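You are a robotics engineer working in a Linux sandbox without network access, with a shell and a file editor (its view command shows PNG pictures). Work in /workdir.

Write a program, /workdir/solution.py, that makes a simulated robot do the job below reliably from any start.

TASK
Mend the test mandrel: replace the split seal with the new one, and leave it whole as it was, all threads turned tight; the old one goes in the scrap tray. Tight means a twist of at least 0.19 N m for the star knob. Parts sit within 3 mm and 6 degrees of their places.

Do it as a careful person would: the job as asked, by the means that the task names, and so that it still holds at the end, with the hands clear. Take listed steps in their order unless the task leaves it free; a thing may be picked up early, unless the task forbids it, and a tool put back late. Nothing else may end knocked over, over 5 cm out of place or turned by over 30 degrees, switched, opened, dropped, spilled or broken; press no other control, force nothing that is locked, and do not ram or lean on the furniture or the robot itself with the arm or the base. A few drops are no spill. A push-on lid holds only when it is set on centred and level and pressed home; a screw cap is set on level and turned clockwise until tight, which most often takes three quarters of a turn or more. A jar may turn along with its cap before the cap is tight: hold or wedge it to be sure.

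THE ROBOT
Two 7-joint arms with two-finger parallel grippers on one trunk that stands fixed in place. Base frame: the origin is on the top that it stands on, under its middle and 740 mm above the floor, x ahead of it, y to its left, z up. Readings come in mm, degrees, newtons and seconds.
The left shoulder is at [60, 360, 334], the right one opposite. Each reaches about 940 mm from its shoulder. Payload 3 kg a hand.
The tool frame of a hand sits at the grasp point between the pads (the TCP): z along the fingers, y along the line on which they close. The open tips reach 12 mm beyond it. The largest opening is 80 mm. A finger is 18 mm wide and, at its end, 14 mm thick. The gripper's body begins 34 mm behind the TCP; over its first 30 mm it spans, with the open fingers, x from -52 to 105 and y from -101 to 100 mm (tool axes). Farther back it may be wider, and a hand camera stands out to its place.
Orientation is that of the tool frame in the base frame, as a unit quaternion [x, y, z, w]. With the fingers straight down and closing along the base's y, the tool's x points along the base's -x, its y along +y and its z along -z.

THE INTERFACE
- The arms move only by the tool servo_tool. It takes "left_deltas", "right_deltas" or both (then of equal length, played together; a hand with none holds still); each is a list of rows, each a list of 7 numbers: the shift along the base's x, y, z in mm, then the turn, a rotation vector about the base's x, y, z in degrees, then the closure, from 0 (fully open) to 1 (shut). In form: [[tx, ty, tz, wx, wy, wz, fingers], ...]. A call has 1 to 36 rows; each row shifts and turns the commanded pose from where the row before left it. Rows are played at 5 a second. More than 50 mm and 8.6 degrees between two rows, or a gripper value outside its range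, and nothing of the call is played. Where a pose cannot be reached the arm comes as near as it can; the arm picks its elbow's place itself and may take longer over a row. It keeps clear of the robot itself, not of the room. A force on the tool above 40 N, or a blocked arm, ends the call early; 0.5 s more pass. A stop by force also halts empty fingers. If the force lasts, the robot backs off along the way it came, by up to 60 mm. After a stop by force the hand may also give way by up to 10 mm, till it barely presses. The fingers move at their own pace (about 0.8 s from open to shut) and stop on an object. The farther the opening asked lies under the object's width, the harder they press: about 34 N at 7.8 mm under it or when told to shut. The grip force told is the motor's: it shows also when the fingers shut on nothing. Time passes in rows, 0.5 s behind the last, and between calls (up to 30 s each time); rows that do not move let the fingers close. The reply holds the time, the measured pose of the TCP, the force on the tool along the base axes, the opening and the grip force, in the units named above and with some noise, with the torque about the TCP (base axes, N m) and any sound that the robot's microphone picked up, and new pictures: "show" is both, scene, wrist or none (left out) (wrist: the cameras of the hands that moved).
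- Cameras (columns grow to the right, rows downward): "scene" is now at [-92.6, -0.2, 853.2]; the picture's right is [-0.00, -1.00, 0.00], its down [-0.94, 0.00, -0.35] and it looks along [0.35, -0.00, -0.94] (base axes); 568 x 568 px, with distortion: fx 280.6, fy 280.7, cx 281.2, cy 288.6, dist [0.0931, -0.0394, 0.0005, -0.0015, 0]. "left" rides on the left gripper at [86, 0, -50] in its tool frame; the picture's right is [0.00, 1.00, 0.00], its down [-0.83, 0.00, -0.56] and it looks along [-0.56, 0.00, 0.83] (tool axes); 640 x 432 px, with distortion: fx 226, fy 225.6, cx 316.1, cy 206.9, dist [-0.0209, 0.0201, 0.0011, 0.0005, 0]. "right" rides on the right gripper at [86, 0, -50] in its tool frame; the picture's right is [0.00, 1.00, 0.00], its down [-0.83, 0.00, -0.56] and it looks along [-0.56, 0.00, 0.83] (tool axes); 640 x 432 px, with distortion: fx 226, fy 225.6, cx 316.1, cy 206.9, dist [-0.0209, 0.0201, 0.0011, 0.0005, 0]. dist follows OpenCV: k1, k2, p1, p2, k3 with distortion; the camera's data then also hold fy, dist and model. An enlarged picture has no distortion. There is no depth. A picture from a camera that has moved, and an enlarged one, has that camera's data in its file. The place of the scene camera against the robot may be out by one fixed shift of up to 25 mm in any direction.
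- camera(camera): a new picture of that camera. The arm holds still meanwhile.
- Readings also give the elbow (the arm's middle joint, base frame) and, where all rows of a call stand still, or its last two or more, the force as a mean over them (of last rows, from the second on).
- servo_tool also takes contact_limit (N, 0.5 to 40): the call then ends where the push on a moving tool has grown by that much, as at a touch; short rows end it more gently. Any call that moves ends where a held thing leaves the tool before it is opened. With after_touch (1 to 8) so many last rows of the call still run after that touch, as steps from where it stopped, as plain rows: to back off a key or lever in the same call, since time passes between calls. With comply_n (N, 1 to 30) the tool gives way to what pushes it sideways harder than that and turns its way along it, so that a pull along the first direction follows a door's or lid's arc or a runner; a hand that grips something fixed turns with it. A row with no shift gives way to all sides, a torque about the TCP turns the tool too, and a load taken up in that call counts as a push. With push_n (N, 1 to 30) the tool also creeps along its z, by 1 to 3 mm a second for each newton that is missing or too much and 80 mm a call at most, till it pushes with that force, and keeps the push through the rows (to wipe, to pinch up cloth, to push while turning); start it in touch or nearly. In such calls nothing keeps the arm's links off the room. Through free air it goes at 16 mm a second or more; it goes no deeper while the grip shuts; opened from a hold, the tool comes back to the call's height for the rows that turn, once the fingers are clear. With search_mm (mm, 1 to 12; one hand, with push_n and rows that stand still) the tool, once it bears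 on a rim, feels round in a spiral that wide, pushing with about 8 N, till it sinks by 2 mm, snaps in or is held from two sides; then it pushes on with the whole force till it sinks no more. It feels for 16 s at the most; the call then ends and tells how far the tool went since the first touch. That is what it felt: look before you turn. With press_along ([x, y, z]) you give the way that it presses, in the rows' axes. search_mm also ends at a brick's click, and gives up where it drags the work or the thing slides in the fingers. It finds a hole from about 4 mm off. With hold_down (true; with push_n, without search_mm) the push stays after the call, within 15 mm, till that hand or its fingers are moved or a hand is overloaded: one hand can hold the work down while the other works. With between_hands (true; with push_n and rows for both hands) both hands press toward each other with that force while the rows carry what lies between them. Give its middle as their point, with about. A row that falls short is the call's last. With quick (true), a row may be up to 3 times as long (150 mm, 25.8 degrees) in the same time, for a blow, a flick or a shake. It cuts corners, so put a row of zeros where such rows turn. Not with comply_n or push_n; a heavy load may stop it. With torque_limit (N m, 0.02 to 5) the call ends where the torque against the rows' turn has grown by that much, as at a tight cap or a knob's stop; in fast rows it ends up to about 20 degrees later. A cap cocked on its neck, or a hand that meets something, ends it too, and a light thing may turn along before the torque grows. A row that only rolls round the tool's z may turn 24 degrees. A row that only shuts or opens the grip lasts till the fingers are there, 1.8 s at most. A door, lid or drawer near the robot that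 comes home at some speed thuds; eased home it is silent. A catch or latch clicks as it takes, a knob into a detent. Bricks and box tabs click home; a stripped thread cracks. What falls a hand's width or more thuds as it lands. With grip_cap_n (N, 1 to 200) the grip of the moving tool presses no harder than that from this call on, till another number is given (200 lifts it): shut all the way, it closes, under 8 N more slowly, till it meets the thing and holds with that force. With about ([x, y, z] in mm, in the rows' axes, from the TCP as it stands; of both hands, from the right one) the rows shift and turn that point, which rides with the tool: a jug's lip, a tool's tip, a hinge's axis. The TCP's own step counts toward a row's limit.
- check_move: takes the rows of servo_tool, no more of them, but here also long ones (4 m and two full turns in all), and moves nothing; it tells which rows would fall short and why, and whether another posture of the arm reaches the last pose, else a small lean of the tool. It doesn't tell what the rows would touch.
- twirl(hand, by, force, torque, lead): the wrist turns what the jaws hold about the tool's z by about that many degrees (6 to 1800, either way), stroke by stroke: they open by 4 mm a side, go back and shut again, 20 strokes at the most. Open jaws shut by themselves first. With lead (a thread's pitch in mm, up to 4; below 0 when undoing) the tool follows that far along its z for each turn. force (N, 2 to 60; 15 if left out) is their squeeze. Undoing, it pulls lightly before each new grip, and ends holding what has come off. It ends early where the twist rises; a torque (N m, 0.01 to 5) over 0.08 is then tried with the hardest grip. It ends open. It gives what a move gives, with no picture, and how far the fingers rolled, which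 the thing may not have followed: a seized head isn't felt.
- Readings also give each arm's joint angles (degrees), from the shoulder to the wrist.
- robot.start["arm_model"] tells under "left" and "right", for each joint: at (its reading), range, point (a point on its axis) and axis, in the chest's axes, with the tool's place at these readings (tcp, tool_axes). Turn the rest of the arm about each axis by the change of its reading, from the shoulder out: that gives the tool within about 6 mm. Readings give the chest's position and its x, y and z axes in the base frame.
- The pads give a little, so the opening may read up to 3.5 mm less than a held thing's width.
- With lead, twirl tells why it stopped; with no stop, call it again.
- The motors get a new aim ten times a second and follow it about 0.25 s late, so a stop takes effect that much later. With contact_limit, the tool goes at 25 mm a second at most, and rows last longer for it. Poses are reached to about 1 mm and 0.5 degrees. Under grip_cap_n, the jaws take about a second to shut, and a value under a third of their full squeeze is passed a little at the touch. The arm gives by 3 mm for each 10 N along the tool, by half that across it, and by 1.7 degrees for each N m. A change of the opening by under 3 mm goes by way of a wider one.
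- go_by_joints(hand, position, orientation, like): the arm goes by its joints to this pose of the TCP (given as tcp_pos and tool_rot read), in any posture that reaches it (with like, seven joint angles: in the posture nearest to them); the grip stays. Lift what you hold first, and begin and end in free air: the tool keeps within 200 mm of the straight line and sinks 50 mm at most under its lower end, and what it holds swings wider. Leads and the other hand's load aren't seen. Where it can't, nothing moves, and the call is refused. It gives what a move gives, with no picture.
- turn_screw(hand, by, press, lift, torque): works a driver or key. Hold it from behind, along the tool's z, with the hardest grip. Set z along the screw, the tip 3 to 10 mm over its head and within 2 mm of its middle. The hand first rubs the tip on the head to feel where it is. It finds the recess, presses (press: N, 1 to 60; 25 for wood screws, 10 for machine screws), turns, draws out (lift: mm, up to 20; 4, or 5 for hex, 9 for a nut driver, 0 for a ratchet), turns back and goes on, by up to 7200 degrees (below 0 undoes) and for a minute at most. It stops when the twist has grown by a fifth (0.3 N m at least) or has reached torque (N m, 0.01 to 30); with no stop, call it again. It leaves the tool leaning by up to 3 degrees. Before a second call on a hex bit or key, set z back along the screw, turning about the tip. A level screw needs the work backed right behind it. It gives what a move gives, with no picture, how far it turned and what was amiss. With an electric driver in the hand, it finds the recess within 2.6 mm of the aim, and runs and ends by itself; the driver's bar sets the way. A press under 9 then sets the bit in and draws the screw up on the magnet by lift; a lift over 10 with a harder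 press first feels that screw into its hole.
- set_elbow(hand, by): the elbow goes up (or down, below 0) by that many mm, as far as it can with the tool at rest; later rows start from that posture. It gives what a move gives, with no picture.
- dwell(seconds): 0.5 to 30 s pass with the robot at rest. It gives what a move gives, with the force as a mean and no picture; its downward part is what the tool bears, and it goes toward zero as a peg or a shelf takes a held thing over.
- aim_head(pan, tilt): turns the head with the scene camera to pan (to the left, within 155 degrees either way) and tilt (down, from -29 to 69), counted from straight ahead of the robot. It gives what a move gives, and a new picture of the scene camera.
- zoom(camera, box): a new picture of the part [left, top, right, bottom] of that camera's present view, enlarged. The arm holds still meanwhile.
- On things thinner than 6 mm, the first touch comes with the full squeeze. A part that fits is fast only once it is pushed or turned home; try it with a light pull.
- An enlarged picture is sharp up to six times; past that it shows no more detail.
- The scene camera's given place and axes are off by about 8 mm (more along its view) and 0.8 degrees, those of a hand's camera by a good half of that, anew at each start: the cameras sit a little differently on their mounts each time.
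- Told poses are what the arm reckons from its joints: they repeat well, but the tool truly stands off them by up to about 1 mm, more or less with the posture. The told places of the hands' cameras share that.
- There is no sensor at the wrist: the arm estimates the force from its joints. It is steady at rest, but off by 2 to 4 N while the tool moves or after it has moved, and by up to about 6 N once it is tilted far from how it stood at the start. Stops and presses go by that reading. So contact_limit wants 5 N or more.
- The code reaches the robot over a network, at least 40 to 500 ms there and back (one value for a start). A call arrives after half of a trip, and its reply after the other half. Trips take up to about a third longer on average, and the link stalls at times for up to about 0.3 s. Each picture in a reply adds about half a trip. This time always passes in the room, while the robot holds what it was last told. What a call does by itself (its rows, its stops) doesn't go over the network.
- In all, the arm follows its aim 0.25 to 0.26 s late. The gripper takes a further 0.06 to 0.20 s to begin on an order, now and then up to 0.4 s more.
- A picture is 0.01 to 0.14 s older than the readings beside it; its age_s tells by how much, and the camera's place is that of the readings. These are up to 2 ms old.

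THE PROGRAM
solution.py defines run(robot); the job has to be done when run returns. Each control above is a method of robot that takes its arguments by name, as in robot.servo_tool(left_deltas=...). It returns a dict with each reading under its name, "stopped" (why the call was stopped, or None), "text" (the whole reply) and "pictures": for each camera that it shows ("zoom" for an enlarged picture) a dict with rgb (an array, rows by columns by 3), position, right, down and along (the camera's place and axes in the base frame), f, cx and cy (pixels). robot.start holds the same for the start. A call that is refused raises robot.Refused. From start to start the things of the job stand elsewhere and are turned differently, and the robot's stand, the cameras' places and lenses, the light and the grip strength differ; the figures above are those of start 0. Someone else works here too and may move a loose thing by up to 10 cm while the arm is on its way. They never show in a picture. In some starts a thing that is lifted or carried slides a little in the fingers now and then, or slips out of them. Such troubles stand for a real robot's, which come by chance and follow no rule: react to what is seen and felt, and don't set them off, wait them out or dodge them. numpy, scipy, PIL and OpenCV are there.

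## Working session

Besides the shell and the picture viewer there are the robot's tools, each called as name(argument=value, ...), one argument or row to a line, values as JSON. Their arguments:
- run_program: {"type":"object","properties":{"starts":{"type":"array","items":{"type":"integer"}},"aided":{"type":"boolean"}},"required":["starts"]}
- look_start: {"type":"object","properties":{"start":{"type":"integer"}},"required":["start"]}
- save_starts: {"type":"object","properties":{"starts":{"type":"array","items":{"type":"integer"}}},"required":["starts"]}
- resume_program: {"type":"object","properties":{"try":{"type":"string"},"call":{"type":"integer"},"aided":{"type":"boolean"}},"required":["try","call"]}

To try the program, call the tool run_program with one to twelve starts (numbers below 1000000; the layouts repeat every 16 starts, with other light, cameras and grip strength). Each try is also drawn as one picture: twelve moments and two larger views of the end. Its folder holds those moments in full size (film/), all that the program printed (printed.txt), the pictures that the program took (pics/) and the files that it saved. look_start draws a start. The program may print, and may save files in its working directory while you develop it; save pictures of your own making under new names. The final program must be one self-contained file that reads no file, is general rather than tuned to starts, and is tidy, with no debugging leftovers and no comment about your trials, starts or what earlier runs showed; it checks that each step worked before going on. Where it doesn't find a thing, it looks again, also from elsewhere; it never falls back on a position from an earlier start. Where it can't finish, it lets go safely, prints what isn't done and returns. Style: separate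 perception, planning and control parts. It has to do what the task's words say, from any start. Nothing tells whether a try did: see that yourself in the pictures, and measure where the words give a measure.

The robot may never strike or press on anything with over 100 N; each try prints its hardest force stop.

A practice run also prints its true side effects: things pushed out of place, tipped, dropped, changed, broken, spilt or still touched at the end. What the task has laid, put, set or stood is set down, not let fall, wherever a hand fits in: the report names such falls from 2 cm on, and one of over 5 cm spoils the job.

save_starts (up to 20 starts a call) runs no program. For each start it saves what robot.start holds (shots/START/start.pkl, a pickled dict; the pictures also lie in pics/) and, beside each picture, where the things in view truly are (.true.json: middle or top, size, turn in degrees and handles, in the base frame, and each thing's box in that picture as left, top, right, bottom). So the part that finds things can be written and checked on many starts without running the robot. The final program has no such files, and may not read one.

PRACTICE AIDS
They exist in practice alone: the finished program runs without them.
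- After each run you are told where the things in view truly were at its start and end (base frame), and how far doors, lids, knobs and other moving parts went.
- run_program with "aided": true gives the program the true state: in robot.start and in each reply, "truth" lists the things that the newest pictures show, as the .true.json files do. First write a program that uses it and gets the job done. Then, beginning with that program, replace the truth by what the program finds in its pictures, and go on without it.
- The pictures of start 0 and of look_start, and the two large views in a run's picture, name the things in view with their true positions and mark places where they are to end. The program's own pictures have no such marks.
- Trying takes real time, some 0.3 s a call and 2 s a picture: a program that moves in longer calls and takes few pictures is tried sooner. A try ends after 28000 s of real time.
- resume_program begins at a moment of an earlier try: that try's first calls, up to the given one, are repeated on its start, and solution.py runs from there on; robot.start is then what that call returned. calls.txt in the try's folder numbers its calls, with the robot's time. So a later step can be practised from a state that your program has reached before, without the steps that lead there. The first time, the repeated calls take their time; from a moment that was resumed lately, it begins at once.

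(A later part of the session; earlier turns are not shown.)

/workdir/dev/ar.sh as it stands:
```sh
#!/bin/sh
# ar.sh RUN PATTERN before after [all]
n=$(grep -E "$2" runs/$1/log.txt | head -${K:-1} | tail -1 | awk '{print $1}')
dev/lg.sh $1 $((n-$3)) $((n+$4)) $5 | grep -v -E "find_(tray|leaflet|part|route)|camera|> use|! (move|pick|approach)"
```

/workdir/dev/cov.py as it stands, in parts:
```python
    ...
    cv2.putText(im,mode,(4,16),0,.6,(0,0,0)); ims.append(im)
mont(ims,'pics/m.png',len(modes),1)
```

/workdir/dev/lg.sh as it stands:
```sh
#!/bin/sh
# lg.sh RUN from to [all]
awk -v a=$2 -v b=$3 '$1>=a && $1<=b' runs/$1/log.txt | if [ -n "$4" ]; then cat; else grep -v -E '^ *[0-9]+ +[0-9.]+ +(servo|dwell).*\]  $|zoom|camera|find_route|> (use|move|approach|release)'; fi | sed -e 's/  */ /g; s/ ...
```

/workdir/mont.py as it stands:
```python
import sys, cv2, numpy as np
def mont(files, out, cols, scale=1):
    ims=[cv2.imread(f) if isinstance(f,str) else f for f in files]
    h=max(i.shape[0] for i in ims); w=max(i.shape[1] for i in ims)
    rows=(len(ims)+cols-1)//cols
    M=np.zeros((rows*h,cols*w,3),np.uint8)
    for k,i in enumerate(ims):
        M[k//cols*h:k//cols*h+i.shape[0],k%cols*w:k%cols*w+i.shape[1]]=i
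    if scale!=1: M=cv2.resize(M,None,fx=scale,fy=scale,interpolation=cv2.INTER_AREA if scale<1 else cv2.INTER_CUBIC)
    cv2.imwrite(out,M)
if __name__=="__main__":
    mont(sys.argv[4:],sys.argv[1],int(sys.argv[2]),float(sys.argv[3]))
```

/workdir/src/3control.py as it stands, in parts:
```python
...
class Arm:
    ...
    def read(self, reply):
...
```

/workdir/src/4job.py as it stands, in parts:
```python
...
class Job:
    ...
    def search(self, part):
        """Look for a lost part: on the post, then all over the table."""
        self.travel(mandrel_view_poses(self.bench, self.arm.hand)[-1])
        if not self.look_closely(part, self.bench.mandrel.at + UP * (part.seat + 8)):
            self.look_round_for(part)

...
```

```bash
cd /workdir && W=260 dev/lg.sh 030_start35 432 470 all | grep -v -E "find_(tray|leaflet|route)|camera|zoom" | cut -c1-330 | head -50; grep -h -o -E "\] +[a-z][^[]*" runs/029_start*/log.txt runs/030_start*/log.txt | grep -v -E "^\] +(tilt|w )" | cut -c1-90 | sort | uniq -c | sort -rn | head -20
```

```text
 432 850.7 = fit_held (star knob) (<[1. 0.3 5.7] tilt 179.7 head -25>, 0.97) world <[194. 79.8 152.6] tilt 0.4 head -32> TRUE [195.0, 79.0, 153.0] tilt 0
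 433 852.8 servo r 5 {'cl': 8} [194.1 80.8 133.9] [123.3 -0.2 -0. ] F [-0.9 -0.6 0.6] Tz -0.07 w 45.2 37.2 q [77 6 -4 145 1 28 -51] 
 434 853.5 servo r 1 [194.1 80.8 134.1] [123.3 -0.2 -0. ] F [-1.3 -0.4 0.5] Tz -0.03 w 45.2 37.7 q [77 6 -4 145 1 28 -51] 
 435 854.3 servo r 1 [193.6 81.7 133.7] [123.3 -0.1 -0.1] F [-1.3 -0.5 -1.2] Tz 0.05 w 45.2 37.1 q [77 6 -4 145 1 28 -51] 
 436 856.6 servo r 9 {'cl': 7} [193.6 81.9 125.7] [123.3 -0.2 -0. ] F [-1. 0.4 -1.5] Tz -0.06 w 45.2 36.6 q [77 8 -4 145 1 27 -51] 
 437 880.7 twirl r 0 {'by': 360, 'force': 25, 'lead': 1.5, 'torque': 0.30400000000000005} [193.5 81.2 121.6] [152.7 0.1 -0.1] F [-1.7 -0.8 0.3] Tz 0.01 w 0.0 0.0 q [64 8 9 145 -3 27 -77] the grip shut on nothing ['heard: thud', 'fingers rolled: 150.0']
 437 880.7 ! screw_on the star knob has left the fingers
 437 880.7 ! move the star knob has left the fingers
 437 880.7 > back_off ()
 438 881.7 dwell r 0 {'seconds': 0.5} [193.5 81.2 121.6] [152.7 0.1 -0.1] F [-1.3 -1. 0.7] Tz 0.05 w 0.0 0.1 q [64 8 9 145 -3 27 -77] 
 439 883.1 servo r 4 [193.3 80.8 153.4] [152.7 0.1 -0.1] F [-0.4 0.2 -1.3] Tz -0.03 w 0.0 0.1 q [63 4 10 145 -1 32 -78] 
 440 884.6 servo r 1 [193.3 80.9 153.8] [152.7 0.1 -0. ] F [-1.3 -0.8 -1.6] Tz -0.02 w 79.8 0.2 q [63 3 10 145 -1 32 -78] 
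 440 884.6 > withdraw ()
 442 889.9 servo r 23 [300.6 -59.7 399.3] [0.1 34.3 0.3] F [-1.6 -1.9 -0.6] Tz -0.1 w 79.8 0.1 q [44 -15 -4 125 21 97 38] 
 443 891.8 go_by r 0 {'like': [55.0, 0.0, 0.0, 90.0, 0.0, 90.0, 0.0]} [378.4 94.5 525.5] [55.2 0.1 -0.1] F [-0.8 -0.9 -1.4] Tz 0.04 w 79.8 0.0 q [51 0 4 90 0 90 0] 
 444 894.7 servo r 12 [299.7 -60.4 399.8] [-0.3 33.6 0.1] F [-1.2 -1.2 -0.7] Tz -0.13 w 79.8 0.1 q [46 -16 -6 125 20 96 39] 
 444 894.7 > survey (())
 447 897.6 servo r 7 [300.2 169.1 400.2] [-0.2 34. 0.1] F [-3.1 -1.9 -0.6] Tz -0.06 w 79.8 0.2 q [52 15 4 90 27 95 54] 
 448 897.6 = find_part (split seal) <[191.7 -170.6 12. ] tilt 0.0 head 0> TRUE [194.0, -169.0, 12.0] tilt 180
 448 897.6 > move (star knob, method)
 448 897.6 > pick (star knob, [194.5 80.5 109. ])
 448 897.6 > use (right)
 448 897.6 > approach (star knob, function, 53.00)
 450 904.2 servo r 19 [193.9 79.2 153.7] [122.8 -0.3 0. ] F [0.2 0.8 0.3] Tz -0.01 w 79.8 0.1 q [56 3 16 145 -2 31 -49] 
 451 905.0 servo r 1 [193.9 79.2 153.7] [122.8 -0.3 0. ] F [0.4 0.6 -0.1] Tz -0.05 w 79.8 0.0 q [56 3 16 145 -2 31 -49] 
 452 905.0 = fit_on_post (star knob) (<[195.3 83.2 108.9] tilt 0.0 head -7>, 0.09) TRUE [315.0, 124.0, 13.0] tilt 180
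 454 908.8 servo r 12 [193.6 80.2 153. ] [-167.3 -0.2 -0. ] F [-0.9 -0.4 -1.9] Tz -0.02 w 79.8 0.0 q [52 4 21 145 -2 32 -118] 
 455 908.8 = fit_on_post (star knob) (<[191.7 82.2 108.5] tilt 0.0 head 5>, 0.31) TRUE [315.0, 124.0, 13.0] tilt 180
 457 912.5 servo r 12 [193.6 79.8 153.3] [122.6 -0.3 0. ] F [-0.8 -1.1 -1. ] Tz -0.06 w 79.8 0.1 q [54 4 19 145 -2 31 -48] 
 457 912.5 ! approach the star knob is not where it was
 457 912.5 ! pick the star knob is not where it was
 457 912.5 ! move the star knob is not where it was
 457 912.5 > back_off ()
 458 913.5 dwell r 0 {'seconds': 0.5} [193.6 79.7 153.1] [122.8 -0.2 -0. ] F [-0.8 0.1 -0.8] Tz -0.06 w 79.8 0.2 q [54 4 19 145 -2 31 -48] 
 458 913.5 > withdraw ()
 460 918.2 servo r 20 [299.9 -60.1 399.7] [-0.3 33.8 -0.1] F [-0.6 -1. -0.8] Tz -0.05 w 79.8 0.0 q [40 -15 -1 125 21 97 38] 
 461 919.9 go_by r 0 {'like': [55.0, 0.0, 0.0, 90.0, 0.0, 90.0, 0.0]} [378.7 94.2 525.1] [55. 0.1 -0.1] F [-0.2 -0.8 -1.1] Tz -0.17 w 79.8 0.0 q [48 0 7 90 0 90 0] 
 462 922.9 servo r 12 [299.8 -59.3 401.1] [-0.2 34. 0.2] F [0. -1.7 0.1] Tz -0.09 w 79.8 0.1 q [45 -15 -5 125 20 97 38] 
 462 922.9 > survey (())
 465 925.8 servo r 7 [300. 170.6 400.7] [0.2 34. 0.2] F [-2.4 -1.8 -0.9] Tz -0.09 w 79.8 0.0 q [51 15 5 89 27 95 54] 
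 466 925.8 = find_part (split seal) <[191.9 -170.6 12. ] tilt 0.0 head -0> TRUE [194.0, -169.0, 12.0] tilt 180
 466 925.8 > move (star knob, method)
 468 932.3 servo r 20 [193.2 80.2 164. ] [122.9 0. 0. ] F [-1.1 -0.7 -0.2] Tz 0.0 w 79.8 0.1 q [56 2 17 145 -1 33 -49] 
 469 932.3 = fit_on_post (star knob) (<[194.8 84.2 109.1] tilt 0.0 head -7>, 0.12) TRUE [315.0, 124.0, 13.0] tilt 180
    150 ] degrees about the base axes)
     25 ] it has come off its thread and is still held 
     24 ] the twist at the wrist rose to the torque asked for 
     16 ] stopped in row 9 (right hand): the force on the tool changed by as much as was asked; th
     15 ] stopped in row 5 (right hand): the force on the tool changed by as much as was asked; th
      8 ] stopped in row 5 (left hand): the force on the tool changed by as much as was asked; the
      5 ] stopped in row 4 (right hand): it sank and bears again, or is held from two sides; the c
      5 ] stopped in row 14 (right hand): the force on the tool changed by as much as was asked; t
      4 ] stopped in row 6 (right hand): the force on the tool changed by as much as was asked; th
      3 ] the force on the tool passed its limit at 40 N (the readings are from after the stop); t
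      2 ] stopped in row 9 (right hand): the held thing left the tool; the commanded pose is now t
      2 ] stopped in row 8 (right hand): the held thing left the tool; the commanded pose is now t
      2 ] stopped in row 20 (right hand): the force on the tool changed by as much as was asked; t
      2 ] stopped in row 13 (right hand): the force on the tool changed by as much as was asked; t
      1 ] the grip shut on nothing 
      1 ] stopped in row 9 (left hand): the held thing left the tool; the commanded pose is now th
      1 ] stopped in row 5 (right hand): the held thing left the tool; the commanded pose is now t
      1 ] stopped in row 20 (left hand): the force on the tool changed by as much as was asked; th
      1 ] stopped in row 1 (right hand): the force on the tool passed its limit at 40 N (the readi
```

```bash
cd /workdir && cat > dev/knobz.py <<'E'
import glob,re,sys
num=lambda s:[float(x) for x in s.split()]
for f in sorted(sum((glob.glob(f'runs/{r}_start*/log.txt') for r in sys.argv[1:]),[])):
    L=open(f).read().split('\n')
    for i,l in enumerate(L):
        if 'lower_onto_post (118' in l and '>' in l:
            held=None;out=''
            for m in L[i+1:i+30]:
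                if 'fit_held' in m: held=num(re.search(r'\(<\[(.*?)\]',m).group(1))
                if "'contact_limit': 7}" in m:
                    p=num(re.search(r'\} \[(.*?)\]',m).group(1)); out+=f"held {held} knobz {p[2]-held[2]:.1f} {'TOUCH' if 'changed by' in m else ''} F {re.search(r'F .(.*?)]',m).group(1)}"
                if 'twirl' in m:
                    p=num(re.search(r'\} \[(.*?)\]',m).group(1)); out+=f" | after {p[2]-held[2]:.1f} "+m.split(']')[-2][-90:]+m.split('q [')[1].split(']')[1][:40]; break
            print(f.split('/')[1],l.split()[0],out)
E
python3 dev/knobz.py 028 029 030 | sed 's/  */ /g' | cut -c1-170; grep -B3 -h "passed its limit" runs/029_start*/log.txt runs/030_start*/log.txt | sed 's/  */ /g' | cut -c1-250
```

```text
028_start1 268 held [0.3, -0.6, 2.4] knobz 118.4 TOUCH F -1.3 -0.6 4. | after 116.1 ['fingers rolled: 360.0' ['fingers rolled: 360.0'
028_start11 368 
028_start12 188 
028_start12 269 held [-0.0, 0.0, 5.4] knobz 118.5 TOUCH F 0.5 0.6 0.9 | after 116.3 ['fingers rolled: 360.0' ['fingers rolled: 360.0'
028_start13 316 held [1.0, 0.2, 3.7] knobz 118.2 F -1.8 -0.6 -0.3 | after 116.6 ['fingers rolled: 360.0' ['fingers rolled: 360.0'
028_start2 203 held [0.6, -0.4, 4.2] knobz 118.2 TOUCH F 1.6 -0.7 0.5 | after 117.1 ['fingers rolled: 360.0' ['fingers rolled: 360.0'
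028_start30 313 held [0.8, -1.0, 3.6] knobz 118.4 TOUCH F 2. 2.1 -0.7 | after 116.6 ['fingers rolled: 360.0' ['fingers rolled: 360.0'
028_start4 184 held [1.2, -0.2, 2.5] knobz 118.4 TOUCH F -1.4 -0.4 0.4 | after 116.9 ['fingers rolled: 360.0' ['fingers rolled: 360.0'
028_start5 261 held [-0.7, 0.6, 4.8] knobz 117.8 F 0.9 -0.7 -0.5 | after 115.0 ['fingers rolled: 360.0' ['fingers rolled: 360.0'
028_start8 349 held [0.2, -0.4, 3.7] knobz 118.5 TOUCH F 2. -1.7 1.9 | after 116.4 ['fingers rolled: 360.0' ['fingers rolled: 360.0'
029_start100 172 held [0.9, 0.1, 3.0] knobz 119.1 F 2.1 -0.6 -1.4 | after 116.8 ['fingers rolled: 360.0' ['fingers rolled: 360.0'
029_start101 185 held [0.9, -0.7, 4.0] knobz 117.4 TOUCH F -0.3 1.1 1.4 | after 115.9 ['fingers rolled: 360.0' ['fingers rolled: 360.0'
029_start102 159 held [0.1, 1.1, 4.0] knobz 118.1 TOUCH F -0.7 -2.1 -0.7 | after 116.1 ['fingers rolled: 360.0' ['fingers rolled: 360.0'
029_start103 452 held [0.3, -0.6, 3.5] knobz 118.3 TOUCH F 0.9 1.5 -0.2 | after 116.4 ['fingers rolled: 360.0' ['fingers rolled: 360.0'
029_start104 190 held [-1.4, -0.4, 3.2] knobz 118.4 TOUCH F -0.1 -3.4 0.1 | after 116.5 ['fingers rolled: 360.0' ['fingers rolled: 360.0'
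029_start105 185 held [0.7, 0.6, 3.9] knobz 117.9 TOUCH F -1.2 -0.4 0.2 | after 115.9 ['fingers rolled: 360.0' ['fingers rolled: 360.0'
029_start106 182 held [-0.7, -0.4, 3.3] knobz 118.4 TOUCH F -1.2 0.1 0.6 | after 117.9 ['fingers rolled: 360.0' ['fingers rolled: 360.0'
029_start107 193 held [0.5, -0.4, 4.3] knobz 119.0 F 1.4 0.1 1. | after 116.0 ['fingers rolled: 360.0' ['fingers rolled: 360.0'
029_start108 188 held [1.9, 0.5, 2.6] knobz 118.4 TOUCH F 1.1 -1.4 2.5 | after 118.9 ['fingers rolled: 360.0' ['fingers rolled: 360.0'
029_start109 327 held [-0.0, 0.1, 3.2] knobz 118.2 TOUCH F 1. -0.7 0.5 | after 116.2 ['fingers rolled: 360.0' ['fingers rolled: 360.0'
029_start110 183 held [0.4, -0.3, 3.4] knobz 117.9 TOUCH F 0.9 -1.3 0.6 | after 116.4 ['fingers rolled: 360.0' ['fingers rolled: 360.0'
029_start111 175 held [0.2, 0.8, 2.8] knobz 117.7 TOUCH F -2.8 -0.7 -0.5 | after 115.0 ['fingers rolled: 360.0' ['fingers rolled: 360.0'
030_start33 347 
030_start33 385 
030_start33 433 
030_start33 466 
030_start33 494 
030_start33 521 
030_start33 558 held [-0.3, 0.6, 3.0] knobz 117.6 TOUCH F -0.9 -1.8 0.6 | after 115.8 ['fingers rolled: 360.0' ['fingers rolled: 360.0'
030_start34 179 held [1.1, 0.1, 3.0] knobz 117.9 TOUCH F 1.6 -1.4 -0.3 | after 115.7 ['fingers rolled: 360.0' ['fingers rolled: 360.0'
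030_start35 349 
030_start35 380 
030_start35 407 
030_start35 428 held [1.0, 0.3, 5.7] knobz 120.0 F -1. 0.4 -1.5 | after 115.9 the grip shut on nothing ['heard: thud', 'fingers rolled: 150.0' the grip shut on nothing ['
030_start35 533 held [0.8, 0.1, 4.3] knobz 117.8 TOUCH F 1.1 -0.3 0.1 | after 116.4 ['fingers rolled: 360.0' ['fingers rolled: 360.0'
030_start36 182 
030_start36 210 held [-0.2, 0.7, 4.6] knobz 118.8 F -1.8 -0.8 1.1 | after 116.1 ['fingers rolled: 360.0' ['fingers rolled: 360.0'
030_start37 230 
030_start37 259 
030_start37 295 
030_start37 331 
030_start37 354 held [1.4, -0.8, 4.4] knobz 118.3 TOUCH F -0.3 -0.1 0.5 | after 117.3 ['fingers rolled: 360.0' ['fingers rolled: 360.0'
030_start39 328 held [1.0, 0.6, 2.7] knobz 118.2 F 0.2 -2.1 4.6 | after 116.7 ['fingers rolled: 360.0' ['fingers rolled: 360.0'
 206 675.4 servo r 1 [195. 80.3 116.5] [-56.8 0.2 -0.4] F [ 1.6 0.7 -0.6] Tz 0.17 w 68.6 0.1 q [110 11 -35 145 15 27 119] 
 207 714.4 twirl r 0 {'by': 360, 'force': 25, 'lead': 1.5, 'torque': 0.30400000000000005} [195.1 79.8 114.4] [123.2 0.1 1. ] F [0.7 0.7 0.6] Tz -0.04 w 69.4 0.1 q [ 58 10 14 145 -4 27 -47] ['fingers rolled: 360.0']
 208 715.4 servo r 1 [194.3 80.9 114.4] [123.1 0. 0.3] F [ 1.5 1.4 -0.8] Tz 0.02 w 69.4 0.0 q [ 58 10 14 145 -5 26 -47] 
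 209 732.6 twirl r 0 {'by': 360, 'force': 25, 'lead': 1.5, 'torque': 0.30400000000000005} [194.9 79.8 113.2] [107.6 0.2 0.3] F [ 0.1 1.2 -1.9] Tz -0.08 w 45.6 23.8 q [ 54 10 18 145 -7 26 -30] the force on the tool passed its limit at 40 N (the readin
--
 38 201.9 servo r 1 [194.9 29.8 119.5] [-58.4 -0.1 -0.1] F [-0.2 -1.5 0.6] Tz -0.13 w 69.5 0.1 q [ -11 15 76 152 -32 28 -208] 
 39 237.2 twirl r 0 {'by': -360, 'force': 25, 'lead': -1.5} [195.3 29.5 121. ] [-57.9 -0.2 -0.1] F [-1. -1. 0.1] Tz -0.03 w 69.5 0.0 q [ -12 15 77 152 -32 28 -209] ['fingers rolled: -360.0']
 40 238.2 servo r 1 [195.4 29.4 119.9] [-57.9 -0.2 -0.1] F [-1. -0.9 0.7] Tz 0.19 w 69.5 0.1 q [ -12 16 77 152 -33 28 -208] 
 41 269.1 twirl r 0 {'by': -360, 'force': 25, 'lead': -1.5} [194.9 29.7 121. ] [-65.7 0.3 0.1] F [-2.3 -2.8 1.2] Tz 0.09 w 45.6 21.4 q [ -8 10 75 153 -24 26 -207] the force on the tool passed its limit at 40 N (the readings are from after the stop); 
--
 400 997.6 servo r 1 [194.1 30.2 115. ] [119.7 0.1 0.2] F [ 2.1 1.1 -0.2] Tz -0.14 w 68.0 0.1 q [ 35 4 35 154 -6 23 -44] 
 401 1028.7 twirl r 0 {'by': 360, 'force': 25, 'lead': 1.5, 'torque': 0.30400000000000005} [195.1 30.1 112.9] [119.8 0.7 0.5] F [ 2.5 1.3 -0.1] Tz -0.07 w 67.6 0.0 q [ 33 5 36 153 -8 24 -43] ['fingers rolled: 360.0']
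 402 1029.5 servo r 1 [193.9 29.7 113. ] [119.7 -0.2 0.1] F [ 2.7 2.1 -1. ] Tz 0.01 w 67.6 0.0 q [ 33 5 36 154 -7 22 -44] 
 403 1047.3 twirl r 0 {'by': 360, 'force': 25, 'lead': 1.5, 'torque': 0.30400000000000005} [194.9 29.9 113. ] [100. 0.2 0. ] F [3.4 0.7 0.4] Tz -0.03 w 44.2 21.9 q [ 34 5 35 154 -7 22 -24] the force on the tool passed its limit at 40 N (the readings 
--
 407 1062.5 servo r 1 [193.9 30.2 112.8] [99.7 0. 0. ] F [ 2.4 1.5 -1.2] Tz -0.19 w 67.2 0.0 q [ 34 5 35 154 -7 22 -24] 
 408 1063.3 servo r 1 [194.1 30.2 112.8] [99.7 0. 0. ] F [ 2.3 1.4 -1.3] Tz -0.16 w 67.2 0.1 q [ 34 5 35 154 -7 22 -24] 
 409 1064.4 dwell r 0 {'seconds': 0.5} [194.1 30.2 112.8] [99.7 0. 0. ] F [ 2.3 1.4 -1.2] Tz -0.14 w 67.2 0.0 q [ 34 5 35 154 -7 22 -24] 
 410 1065.5 servo r 1 [194.8 30.4 113.2] [99.7 0. 0. ] F [ 1.8 2.9 -1.6] Tz 0.11 w 44.0 40.7 q [ 34 5 35 154 -7 22 -24] stopped in row 1 (right hand): the force on the tool passed its limit at 40 N (the readings are from after the stop); the commandeTraceback (most recent call last):
  File "/workdir/dev/knobz.py", line 13, in <module>
    p=num(re.search(r'\} \[(.*?)\]',m).group(1)); out+=f" | after {p[2]-held[2]:.1f} "+m.split(']')[-2][-90:]+m.split('q [')[1].split(']')[1][:40]; break
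                                                                        ~~~~^^^
TypeError: 'NoneType' object is not subscriptable
```

```bash
cd /workdir && grep -E "fit_held|! (lower|screw)|fit_lying \(star|> pick|> use" runs/030_start33/log.txt | awk '$1>=300' | sed 's/  */ /g' | cut -c1-200; echo; W=230 dev/ar.sh 030_start37 "met something" 12 22
```

```text
 303 658.8 > pick (pressure ring, [195.2 80.8 88. ])
 303 658.8 > use (right)
 326 699.7 = fit_held (pressure ring) (<[-2.2 0.5 8. ] tilt 170.5 head -168>, 0.95) world <[193.8 80.6 131.1] tilt 0.3 head 111> TRUE [194.0, 81.0, 132.0] tilt 0
 337 711.8 > pick (star knob, [195.2 80.8 109. ])
 337 711.8 > use (right)
 342 721.1 = fit_lying (star knob) (<[198.9 -41.2 13. ] tilt 0.0 head -30>, 0.89) TRUE [200.0, -41.0, 13.0] tilt 0
 350 733.1 ! lower_onto_post the right arm was stopped: DROP star knob
 350 733.1 ! screw_on the right arm was stopped: DROP star knob
 364 749.0 = fit_lying (star knob) (<[166.8 -50.5 13. ] tilt 180.0 head 16>, 0.90) TRUE [170.0, -50.0, 13.0] tilt 0
 364 749.0 > pick (star knob, [195.2 80.8 109. ])
 364 749.0 > use (left)
 369 762.9 > use (left)
 377 776.1 = fit_lying (star knob) (<[169.9 -50.2 13.2] tilt 0.1 head 16>, 1.00) TRUE [170.0, -50.0, 13.0] tilt 0
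 388 791.9 ! lower_onto_post the left arm was stopped: DROP star knob
 388 791.9 ! screw_on the left arm was stopped: DROP star knob
 410 823.0 = fit_lying (star knob) (<[191.2 32. 35.5] tilt 90.6 head -4>, 0.82) TRUE [190.0, 32.0, 39.0] tilt 90
 410 823.0 > pick (star knob, [195.2 80.8 109. ])
 410 823.0 > use (right)
 419 850.5 = fit_lying (star knob) (<[190.7 32.1 37.6] tilt 88.2 head -6>, 0.68) TRUE [190.0, 32.0, 39.0] tilt 90
 421 855.7 = fit_lying (star knob) (<[190.6 30.7 38. ] tilt 84.7 head -5>, 0.67) TRUE [190.0, 32.0, 39.0] tilt 90
 425 862.7 = fit_lying (star knob) (<[189.7 31.2 37.8] tilt 83.2 head -7>, 0.87) TRUE [190.0, 32.0, 39.0] tilt 90
 433 877.6 ! lower_onto_post the star knob lies too askew in the fingers
 433 877.6 ! screw_on the star knob lies too askew in the fingers
 438 885.7 = fit_held (star knob) (<[6.3 0.6 2.9] tilt 132.5 head 111>, 0.73) world <[230.2 -41.5 56.9] tilt 29.7 head -150> TRUE [231.0, -41.0, 57.0] tilt 30
 444 895.6 = fit_lying (star knob) (<[235.6 -45.2 17.4] tilt 161.7 head 137>, 0.51) TRUE [240.0, -48.0, 13.0] tilt 0
 447 902.0 = fit_lying (star knob) (<[239.3 -47.5 15.9] tilt 18.8 head 23>, 0.74) TRUE [240.0, -48.0, 13.0] tilt 0
 449 908.1 > pick (star knob, [195.2 80.8 109. ])
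 449 908.1 > use (right)
 452 913.0 = fit_lying (star knob) (<[240. -48.2 13. ] tilt 0.0 head 28>, 0.89) TRUE [240.0, -48.0, 13.0] tilt 0
 454 915.4 = fit_lying (star knob) (<[239.4 -48.1 13.1] tilt 0.0 head 28>, 0.99) TRUE [240.0, -48.0, 13.0] tilt 0
 459 922.9 = fit_lying (star knob) (<[239.8 -47.8 13.1] tilt 0.0 head 28>, 0.93) TRUE [240.0, -48.0, 13.0] tilt 0
 472 933.0 ! lower_onto_post the right hand finds no way to its goal
 472 933.0 ! screw_on the right hand finds no way to its goal
 477 937.1 = fit_held (star knob) (<[-0.3 0.7 3.6] tilt 179.9 head -83>, 0.95) world <[229.7 -41.7 54.4] tilt 0.3 head 29> TRUE [230.0, -41.0, 54.0] tilt 0
 483 944.7 = fit_lying (star knob) (<[231. -39.8 13.1] tilt 0.0 head -30>, 0.93) TRUE [231.0, -40.0, 13.0] tilt 0
 483 944.7 > pick (star knob, [195.2 80.8 109. ])
 483 944.7 > use (right)
 488 954.0 = fit_lying (star knob) (<[230.8 -39.8 13.1] tilt 0.0 head 30>, 0.93) TRUE [231.0, -40.0, 13.0] tilt 0
 500 963.5 ! lower_onto_post the right hand finds no way to its goal
 500 963.5 ! screw_on the right hand finds no way to its goal
 505 967.7 = fit_held (star knob) (<[0.5 0.3 3.7] tilt 179.5 head -82>, 0.96) world <[229.9 -40.5 54.9] tilt 0.5 head 29> TRUE [230.0, -40.0, 55.0] tilt 0
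 511 975.5 = fit_lying (star knob) (<[229.3 -39.4 13.1] tilt 0.0 head 29>, 0.91) TRUE [230.0, -39.0, 13.0] tilt 0
 511 975.5 > pick (star knob, [195.2 80.8 109. ])
 511 975.5 > use (right)
 516 984.3 = fit_lying (star knob) (<[229.3 -39.3 13.1] tilt 0.0 head 29>, 0.91) TRUE [230.0, -39.0, 13.0] tilt 0
 527 992.9 ! lower_onto_post the right hand finds no way to its goal
 527 992.9 ! screw_on the right hand finds no way to its goal
 532 997.0 = fit_held (star knob) (<[0.8 0.7 3.6] tilt 179.8 head -81>, 0.94) world <[229.9 -40.4 54.5] tilt 0.3 head 29> TRUE [230.0, -40.0, 55.0] tilt 0
 538 1004.8 = fit_lying (star knob) (<[230. -40. 13.] tilt 0.0 head 29>, 0.88) TRUE [231.0, -40.0, 13.0] tilt 0
 548 1020.5 > pick (star knob, [195.2 80.8 109. ])
 548 1020.5 > use (right)
 553 1033.0 = fit_lying (star knob) (<[230.6 -40. 13.1] tilt 0.0 head -31>, 0.92) TRUE [231.0, -40.0, 13.0] tilt 0
 562 1045.3 = fit_held (star knob) (<[-0.3 0.6 3. ] tilt 179.8 head -87>, 0.96) world <[194.7 80. 149.5] tilt 0.1 head 30> TRUE [195.0, 80.0, 150.0] tilt 0

 157 430.4 = fit_lying (new seal) (<[318.2 207.1 8. ] tilt 0.0 head -15>, 1.00) TRUE [318.0, 216.0, 8.0] tilt 0
 157 430.4 = approach (new seal, function, 61.00) [318.2 207.1 14.4 0.4 0. ] TRUE [318.0, 216.0, 8.0] tilt 0
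 164 437.4 servo r 9 {'cl': 8} [318. 207.3 28.4] [0.3 0.1 0.5] F [0.1 1. 0.6] Tz 0.1 w 60.8 0.2 q [76 41 -10 109 14 31 56] stopped in row 6 (right hand): TOUCH
 164 437.4 > back_off ()
 167 441.1 > pick (new seal, [194.9 80.3 73. ])
 175 452.0 = fit_lying (new seal) (<[320.6 266.1 8. ] tilt 0.0 head -13>, 1.00) TRUE [320.0, 267.0, 8.0] tilt 0
 175 452.0 = approach (new seal, function, 61.00) [320.6 266.1 14.4 2.4 0. ] TRUE [320.0, 267.0, 8.0] tilt 0
 180 460.0 > lower_onto_post (73.00)
 183 464.9 = sight_axis () [196.2 79.4 0. ] 
 184 464.9 = fit_held (new seal) (<[1.2 -0.9 6.7] tilt 179.6 head -165>, 0.99) world <[195.7 79.7 132.3] tilt 0.2 head 107> TRUE [195.0, 80.0, 133.0] tilt 0
```

```bash
cd /workdir && W=330 dev/lg.sh 030_start33 463 473 all | cut -c1-330 | head -14; grep -h " check " runs/029_start*/log.txt | wc -l;  grep -c " check " runs/029_start*/log.txt runs/030_start*/log.txt | tr '\n' ' ' | sed 's/runs.//g; s/.log.txt//g'
```

```text
 463 927.0 servo r 1 [239.8 -47.7 41.3] [125.2 0.3 0.1] F [-0.9 -0.7 0.6] Tz 0.07 w 52.9 0.1 q [161 -37 -118 153 -79 33 -11] 
 464 929.2 servo r 8 {'cl': 8} [240.1 -48. 17. ] [125.2 0.3 -0. ] F [1.8 0.1 1.3] Tz 0.47 w 52.9 0.1 q [156 -53 -116 151 -92 46 -6] 
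 465 930.7 servo r 1 [240.1 -48. 16.9] [125.2 0.3 -0. ] F [1.6 -0.1 1. ] Tz 0.47 w 45.1 29.6 q [156 -53 -116 151 -92 46 -6] 
 466 933.0 servo r 9 {'cl': 22} [239.9 -48.5 59.6] [125.2 0.3 0.1] F [-0.5 -1.3 0.3] Tz 0.12 w 45.1 30.0 q [149 -50 -107 154 -83 47 -11] 
 466 933.0 > screw_on ()
 466 933.0 > lower_onto_post (118.50)
 467 933.0 check right hand would fall short: row 2, 3, 4 (row 2: joint 1 at its end (1 is at the shoulder); short by 7.0 mm and 0.0 degrees; another posture of the arm reaches the last pose)
 468 933.0 check right hand would fall short: row 4, 5, 6 (row 4: joint 1 at its end (1 is at the shoulder); short by 8.0 mm and 0.0 degrees; another posture of the arm reaches the last pose)
 469 933.0 check right hand would fall short: row 2, 3, 4 (row 2: joint 1 at its end (1 is at the shoulder); short by 9.0 mm and 0.0 degrees; another posture of the arm reaches the last pose)
 470 933.0 check right hand would fall short: row 4, 5, 6 (row 4: joint 1 at its end (1 is at the shoulder); short by 7.0 mm and 0.0 degrees; another posture of the arm reaches the last pose)
 471 933.0 check right hand would fall short: row 2, 3, 4 (row 2: joint 1 at its end (1 is at the shoulder); short by 7.0 mm and 0.0 degrees; another posture of the arm reaches the last pose)
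 472 933.0 check right hand would fall short: row 4, 5, 6 (row 4: joint 1 at its end (1 is at the shoulder); short by 8.0 mm and 0.0 degrees; another posture of the arm reaches the last pose)
 472 933.0 ! find_route the right hand finds no way to its goal
 472 933.0 ! lower_onto_post the right hand finds no way to its goal
177
029_start100:0 029_start101:0 029_start102:0 029_start103:177 029_start104:0 029_start105:0 029_start106:0 029_start107:0 029_start108:0 029_start109:0 029_start110:0 029_start111:0 030_start32:0 030_start33:37 030_start34:0 030_start35:0 030_start36:0 030_start37:0 030_start39:0 030_start40:0 030_start41:0 030_start42:0 030_start43:0 030_start47:0 
```

```bash
cd /workdir && cat runs/029_start103/printed.txt; grep " check " runs/029_start103/log.txt | sed -E 's/^ *([0-9]+) +([0-9.]+) +check (left|right) hand would fall short: row[^(]*\(row [0-9]+: ([^;]*);.*/\2 \3 \4/' | uniq -c | head -30; grep -E "fit_held|! (move|find_route)|fit_lying|> pick|> use|> lay|> slide|find_tray \(True\) <" runs/029_start103/log.txt | awk '$1>=80 && $1<=400' | sed 's/  */ /g' | cut -c1-170 | head -70
```

```text
Trouble: the right arm was stopped: stopped in row 5 (right hand): the held thing left the tool; the commanded pose is now the measured one.
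Trouble: no hand gets at the pressure ring.
Trouble: the pressure ring did not come along.
The mandrel is mended.
calls 495 t 948.5 real 835
     54 352.3 left the arm would meet the robot's body
      4 352.3 left the arm would meet the other arm
      2 352.3 left the arm would meet the robot's body
      6 352.3 left the arm would meet the other arm
      1 352.3 left the arm would meet the robot's body
      1 352.3 left the arm would meet the other arm
      1 352.3 left the arm would meet the robot's body
      3 352.3 left the arm would meet the other arm
     60 397.7 left the arm would meet the robot's body
      3 416.5 left the arm would meet the robot's body
     24 515.8 left the arm would meet the robot's body
      4 515.8 left the arm would meet the other arm
     14 515.8 left the arm would meet the robot's body
 80 320.5 = fit_lying (pressure ring) (<[ 125.8 -194.7 7. ] tilt 0.0 head -19>, 0.97) 
 80 320.5 > pick (pressure ring, [196.4 80.3 88. ])
 80 320.5 > use (left)
 154 352.3 ! find_route the left hand finds no way to its goal
 154 352.3 > use (left)
 154 352.3 > slide_clear (pressure ring)
 169 379.8 = find_tray (True) <[ 215. -200.6 0. ] tilt 0.0 head -0> 
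 171 383.9 = fit_lying (pressure ring) (<[ 124.5 -196.1 7.1] tilt 0.0 head 0>, 1.00) 
 180 397.7 = fit_lying (pressure ring) (<[ 97.7 -194.9 7. ] tilt 0.0 head 9>, 1.00) 
 240 397.7 ! find_route the left hand finds no way to its goal
 240 397.7 ! move no hand gets at the pressure ring
 254 432.7 = find_tray (True) <[ 217. -200.6 0. ] tilt 0.0 head 0> 
 265 452.0 = find_tray (True) <[ 217. -199.8 0. ] tilt 0.0 head -0> 
 266 452.0 = fit_lying (pressure ring) (<[ 99.8 -193.1 7. ] tilt 0.0 head -26>, 1.00) 
 266 452.0 > pick (pressure ring, [195.6 79.5 88. ])
 266 452.0 > use (left)
 269 461.7 = find_tray (True) <[ 215.8 -199.8 0. ] tilt 0.0 head 0> 
 271 464.5 = fit_lying (pressure ring) (<[ 98.2 -194.5 7. ] tilt 0.0 head 2>, 0.83) 
 280 480.9 ! move the pressure ring did not come along
 290 496.9 = find_tray (True) <[ 216.2 -200.2 0. ] tilt 0.0 head -0> 
 301 515.8 = find_tray (True) <[ 217. -199.8 0. ] tilt 0.0 head -0> 
 302 515.8 = fit_lying (pressure ring) (<[ 101.9 -193.9 7. ] tilt 0.0 head -14>, 1.00) 
 302 515.8 > pick (pressure ring, [195.6 79.5 88. ])
 302 515.8 > use (left)
 347 535.0 = find_tray (True) <[ 215.4 -200.2 0. ] tilt 0.0 head -0> 
 349 538.6 = fit_lying (pressure ring) (<[ 100.3 -195.5 7. ] tilt 0.0 head -21>, 1.00) 
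 355 549.8 > lay_down (function)
 360 555.3 = fit_held (pressure ring) (<[0.3 0.2 7.5] tilt 179.6 head 110>, 0.99) world <[159.6 -49.9 48.7] tilt 0.2 head -2> 
 366 564.1 = fit_lying (pressure ring) (<[160.2 -49.6 7. ] tilt 0.0 head -12>, 1.00) 
 366 564.1 > pick (split seal, [ 215.4 -200.2 0. ])
 366 564.1 > use (left)
 375 578.2 > lay_down (function)
 378 581.0 = find_tray (True) <[ 216.2 -200.6 0. ] tilt 0.0 head -0> 
 380 584.2 = fit_held (split seal) (<[-0.3 0.6 7.9] tilt 179.7 head 66>, 1.00) world <[ 216.4 -200.7 53.1] tilt 0.3 head -15> 
 386 592.0 = fit_lying (split seal) (<[ 216.6 -200. 12. ] tilt 0.0 head 1>, 1.00) 
 386 592.0 > pick (new seal, [195.6 79.5 73. ])
 386 592.0 > use (right)
 398 621.2 = fit_lying (new seal) (<[ 85.3 198.4 8. ] tilt 0.0 head -1>, 1.00) 
```

```bash
cd /workdir && grep -E "find_tray \(True|left the tool|> pick|> lay_down" runs/029_start103/log.txt | awk '$1<=90' | sed 's/  */ /g' | cut -c1-200; W=200 dev/lg.sh 029_start103 271 281 all | cut -c1-220
```

```text
 7 11.1 = find_tray (True) <[ 193.4 -175.4 0. ] tilt 0.0 head 0> 
 22 35.8 = find_tray (True) <[ 195.6 -170.2 0. ] tilt 0.0 head 0> 
 22 35.8 > pick (star knob, [196.4 80.3 109. ])
 44 269.5 > lay_down (function)
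 47 272.2 = find_tray (True) None 
 55 283.4 > pick (pressure ring, [196.4 80.3 88. ])
 64 299.4 > lay_down (function)
 66 302.7 servo r 5 [159.2 -38.2 144.6] [117.7 -0.6 0.4] F [-1.1 2.1 0.4] Tz -0.01 w 0.0 35.0 q [ 18 -25 64 165 44 34 -76] stopped in row 5 (right hand): the held thing left the tool; the commanded po
 66 302.7 ! lay_down the right arm was stopped: stopped in row 5 (right hand): the held thing left the tool; the commanded pose is now the measured one
 66 302.7 ! move the right arm was stopped: stopped in row 5 (right hand): the held thing left the tool; the commanded pose is now the measured one
 79 320.5 = find_tray (True) <[ 216.6 -200.2 0. ] tilt 0.0 head -0> 
 80 320.5 > pick (pressure ring, [196.4 80.3 88. ])
 271 464.5 zoom {'camera': 'left', 'box': [231, 150, 397, 324]}
 271 464.5 = fit_lying (pressure ring) (<[98.2 -194.5 7. ] tilt 0.0 head 2>, 0.83) 
 271 464.5 = approach (pressure ring, function, 53.00) [98.2 -194.5 14.4 -140.9 0. ] 
 272 467.3 servo l 1 [100.7 -194. 55.7] [-140.7 -0.5 -0.2] F [0.5 1.4 0.9] Tz 0.29 w 53.0 0.1 q [66 31 19 125 -19 27 -42] 
 273 468.4 servo l 2 [99.4 -195.6 37.3] [-140.7 -0.5 -0.2] F [0.1 -0.1 0.4] Tz 0.31 w 53.0 0.0 q [67 33 17 124 -21 26 -41] 
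 274 469.3 servo l 1 [98.3 -194.9 37.1] [-140.7 -0.5 -0.2] F [0.9 -0.4 0.6] Tz 0.27 w 53.0 0.1 q [67 33 17 124 -21 26 -40] 
 275 471.6 servo l 8 {'cl': 8} [98.2 -194.6 13.7] [-140.7 -0.5 -0.2] F [0.8 0.2 1.2] Tz 0.29 w 53.0 0.1 q [68 36 16 122 -22 24 -39] 
 276 473.2 servo l 1 [98.1 -194.6 13.8] [-140.7 -0.5 -0.2] F [1. 0.6 1.1] Tz 0.26 w 45.3 44.4 q [68 36 16 122 -22 24 -39] 
 277 476.5 servo l 9 {'cl': 22} [98.4 -194.9 55.6] [-140.7 -0.5 -0.2] F [0. -0.1 0.3] Tz 0.1 w 0.0 33.1 q [65 31 19 124 -20 28 -41] stopped in row 9 (left hand): the held thing left the tool; the comm
 277 476.5 > release ()
 278 478.0 servo l 1 [98.4 -194.9 55.6] [-140.7 -0.5 -0.2] F [-0.2 0. 0.1] Tz 0.11 w 52.7 0.0 q [65 31 19 124 -20 28 -41] 
 279 479.6 servo l 4 [97.9 -194.4 97.7] [-140.7 -0.5 -0.2] F [0.5 -0.3 0. ] Tz 0.05 w 52.7 0.1 q [63 25 22 126 -17 32 -43] 
 280 480.9 servo l 1 [97.9 -194.4 97.6] [-140.7 -0.5 -0.2] F [0.9 -0.3 -0.5] Tz 0.0 w 79.7 0.0 q [63 25 22 126 -17 32 -43] 
 280 480.9 ! pick the pressure ring did not come along
 280 480.9 ! move the pressure ring did not come along
 280 480.9 > back_off ()
 281 482.1 dwell r 0 {'seconds': 0.5} [512.4 -359.9 716.7] [-0. 0.1 -0.1] F [-1.8 1.2 0. ] Tz -0.13 w 80.0 0.0 q [59 0 -59 58 0 122 0] 
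```

```bash
cd /workdir && ls runs/029_start103/film runs/029_start103/*.pkl | head -40 | tr '\n' ' '; python3 - <<'E'
import cv2,glob,sys
sys.path.insert(0,'.')
from mont import mont
fs=sorted(glob.glob('runs/029_start103/film/*.png'))
ims=[]
for f in fs[:8]:
    im=cv2.imread(f); cv2.putText(im,f.split('/')[-1],(4,20),0,.7,(255,0,255),2); ims.append(im)
print(ims[0].shape)
mont(ims,'pics/m.png',4,0.7)
E
```

```text
runs/029_start103/p004.pkl runs/029_start103/p007.pkl runs/029_start103/p010.pkl runs/029_start103/p013.pkl runs/029_start103/p016.pkl runs/029_start103/p019.pkl runs/029_start103/p022.pkl runs/029_start103/p026.pkl runs/029_start103/p047.pkl runs/029_start103/p049.pkl runs/029_start103/p055.pkl runs/029_start103/p059.pkl runs/029_start103/p071.pkl runs/029_start103/p074.pkl runs/029_start103/p079.pkl runs/029_start103/p080.pkl runs/029_start103/p088.pkl runs/029_start103/p091.pkl runs/029_start103/p094.pkl runs/029_start103/p169.pkl runs/029_start103/p171.pkl runs/029_start103/p180.pkl runs/029_start103/p251.pkl runs/029_start103/p254.pkl runs/029_start103/p257.pkl runs/029_start103/p260.pkl runs/029_start103/p265.pkl runs/029_start103/p266.pkl runs/029_start103/p269.pkl runs/029_start103/p271.pkl runs/029_start103/p287.pkl runs/029_start103/p290.pkl runs/029_start103/p293.pkl runs/029_start103/p296.pkl runs/029_start103/p301.pkl runs/029_start103/p302.pkl runs/029_start103/p347.pkl runs/029_start103/p349.pkl runs/029_start103/p358.pkl runs/029_start103/p360.pkl (400, 640, 3)
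```

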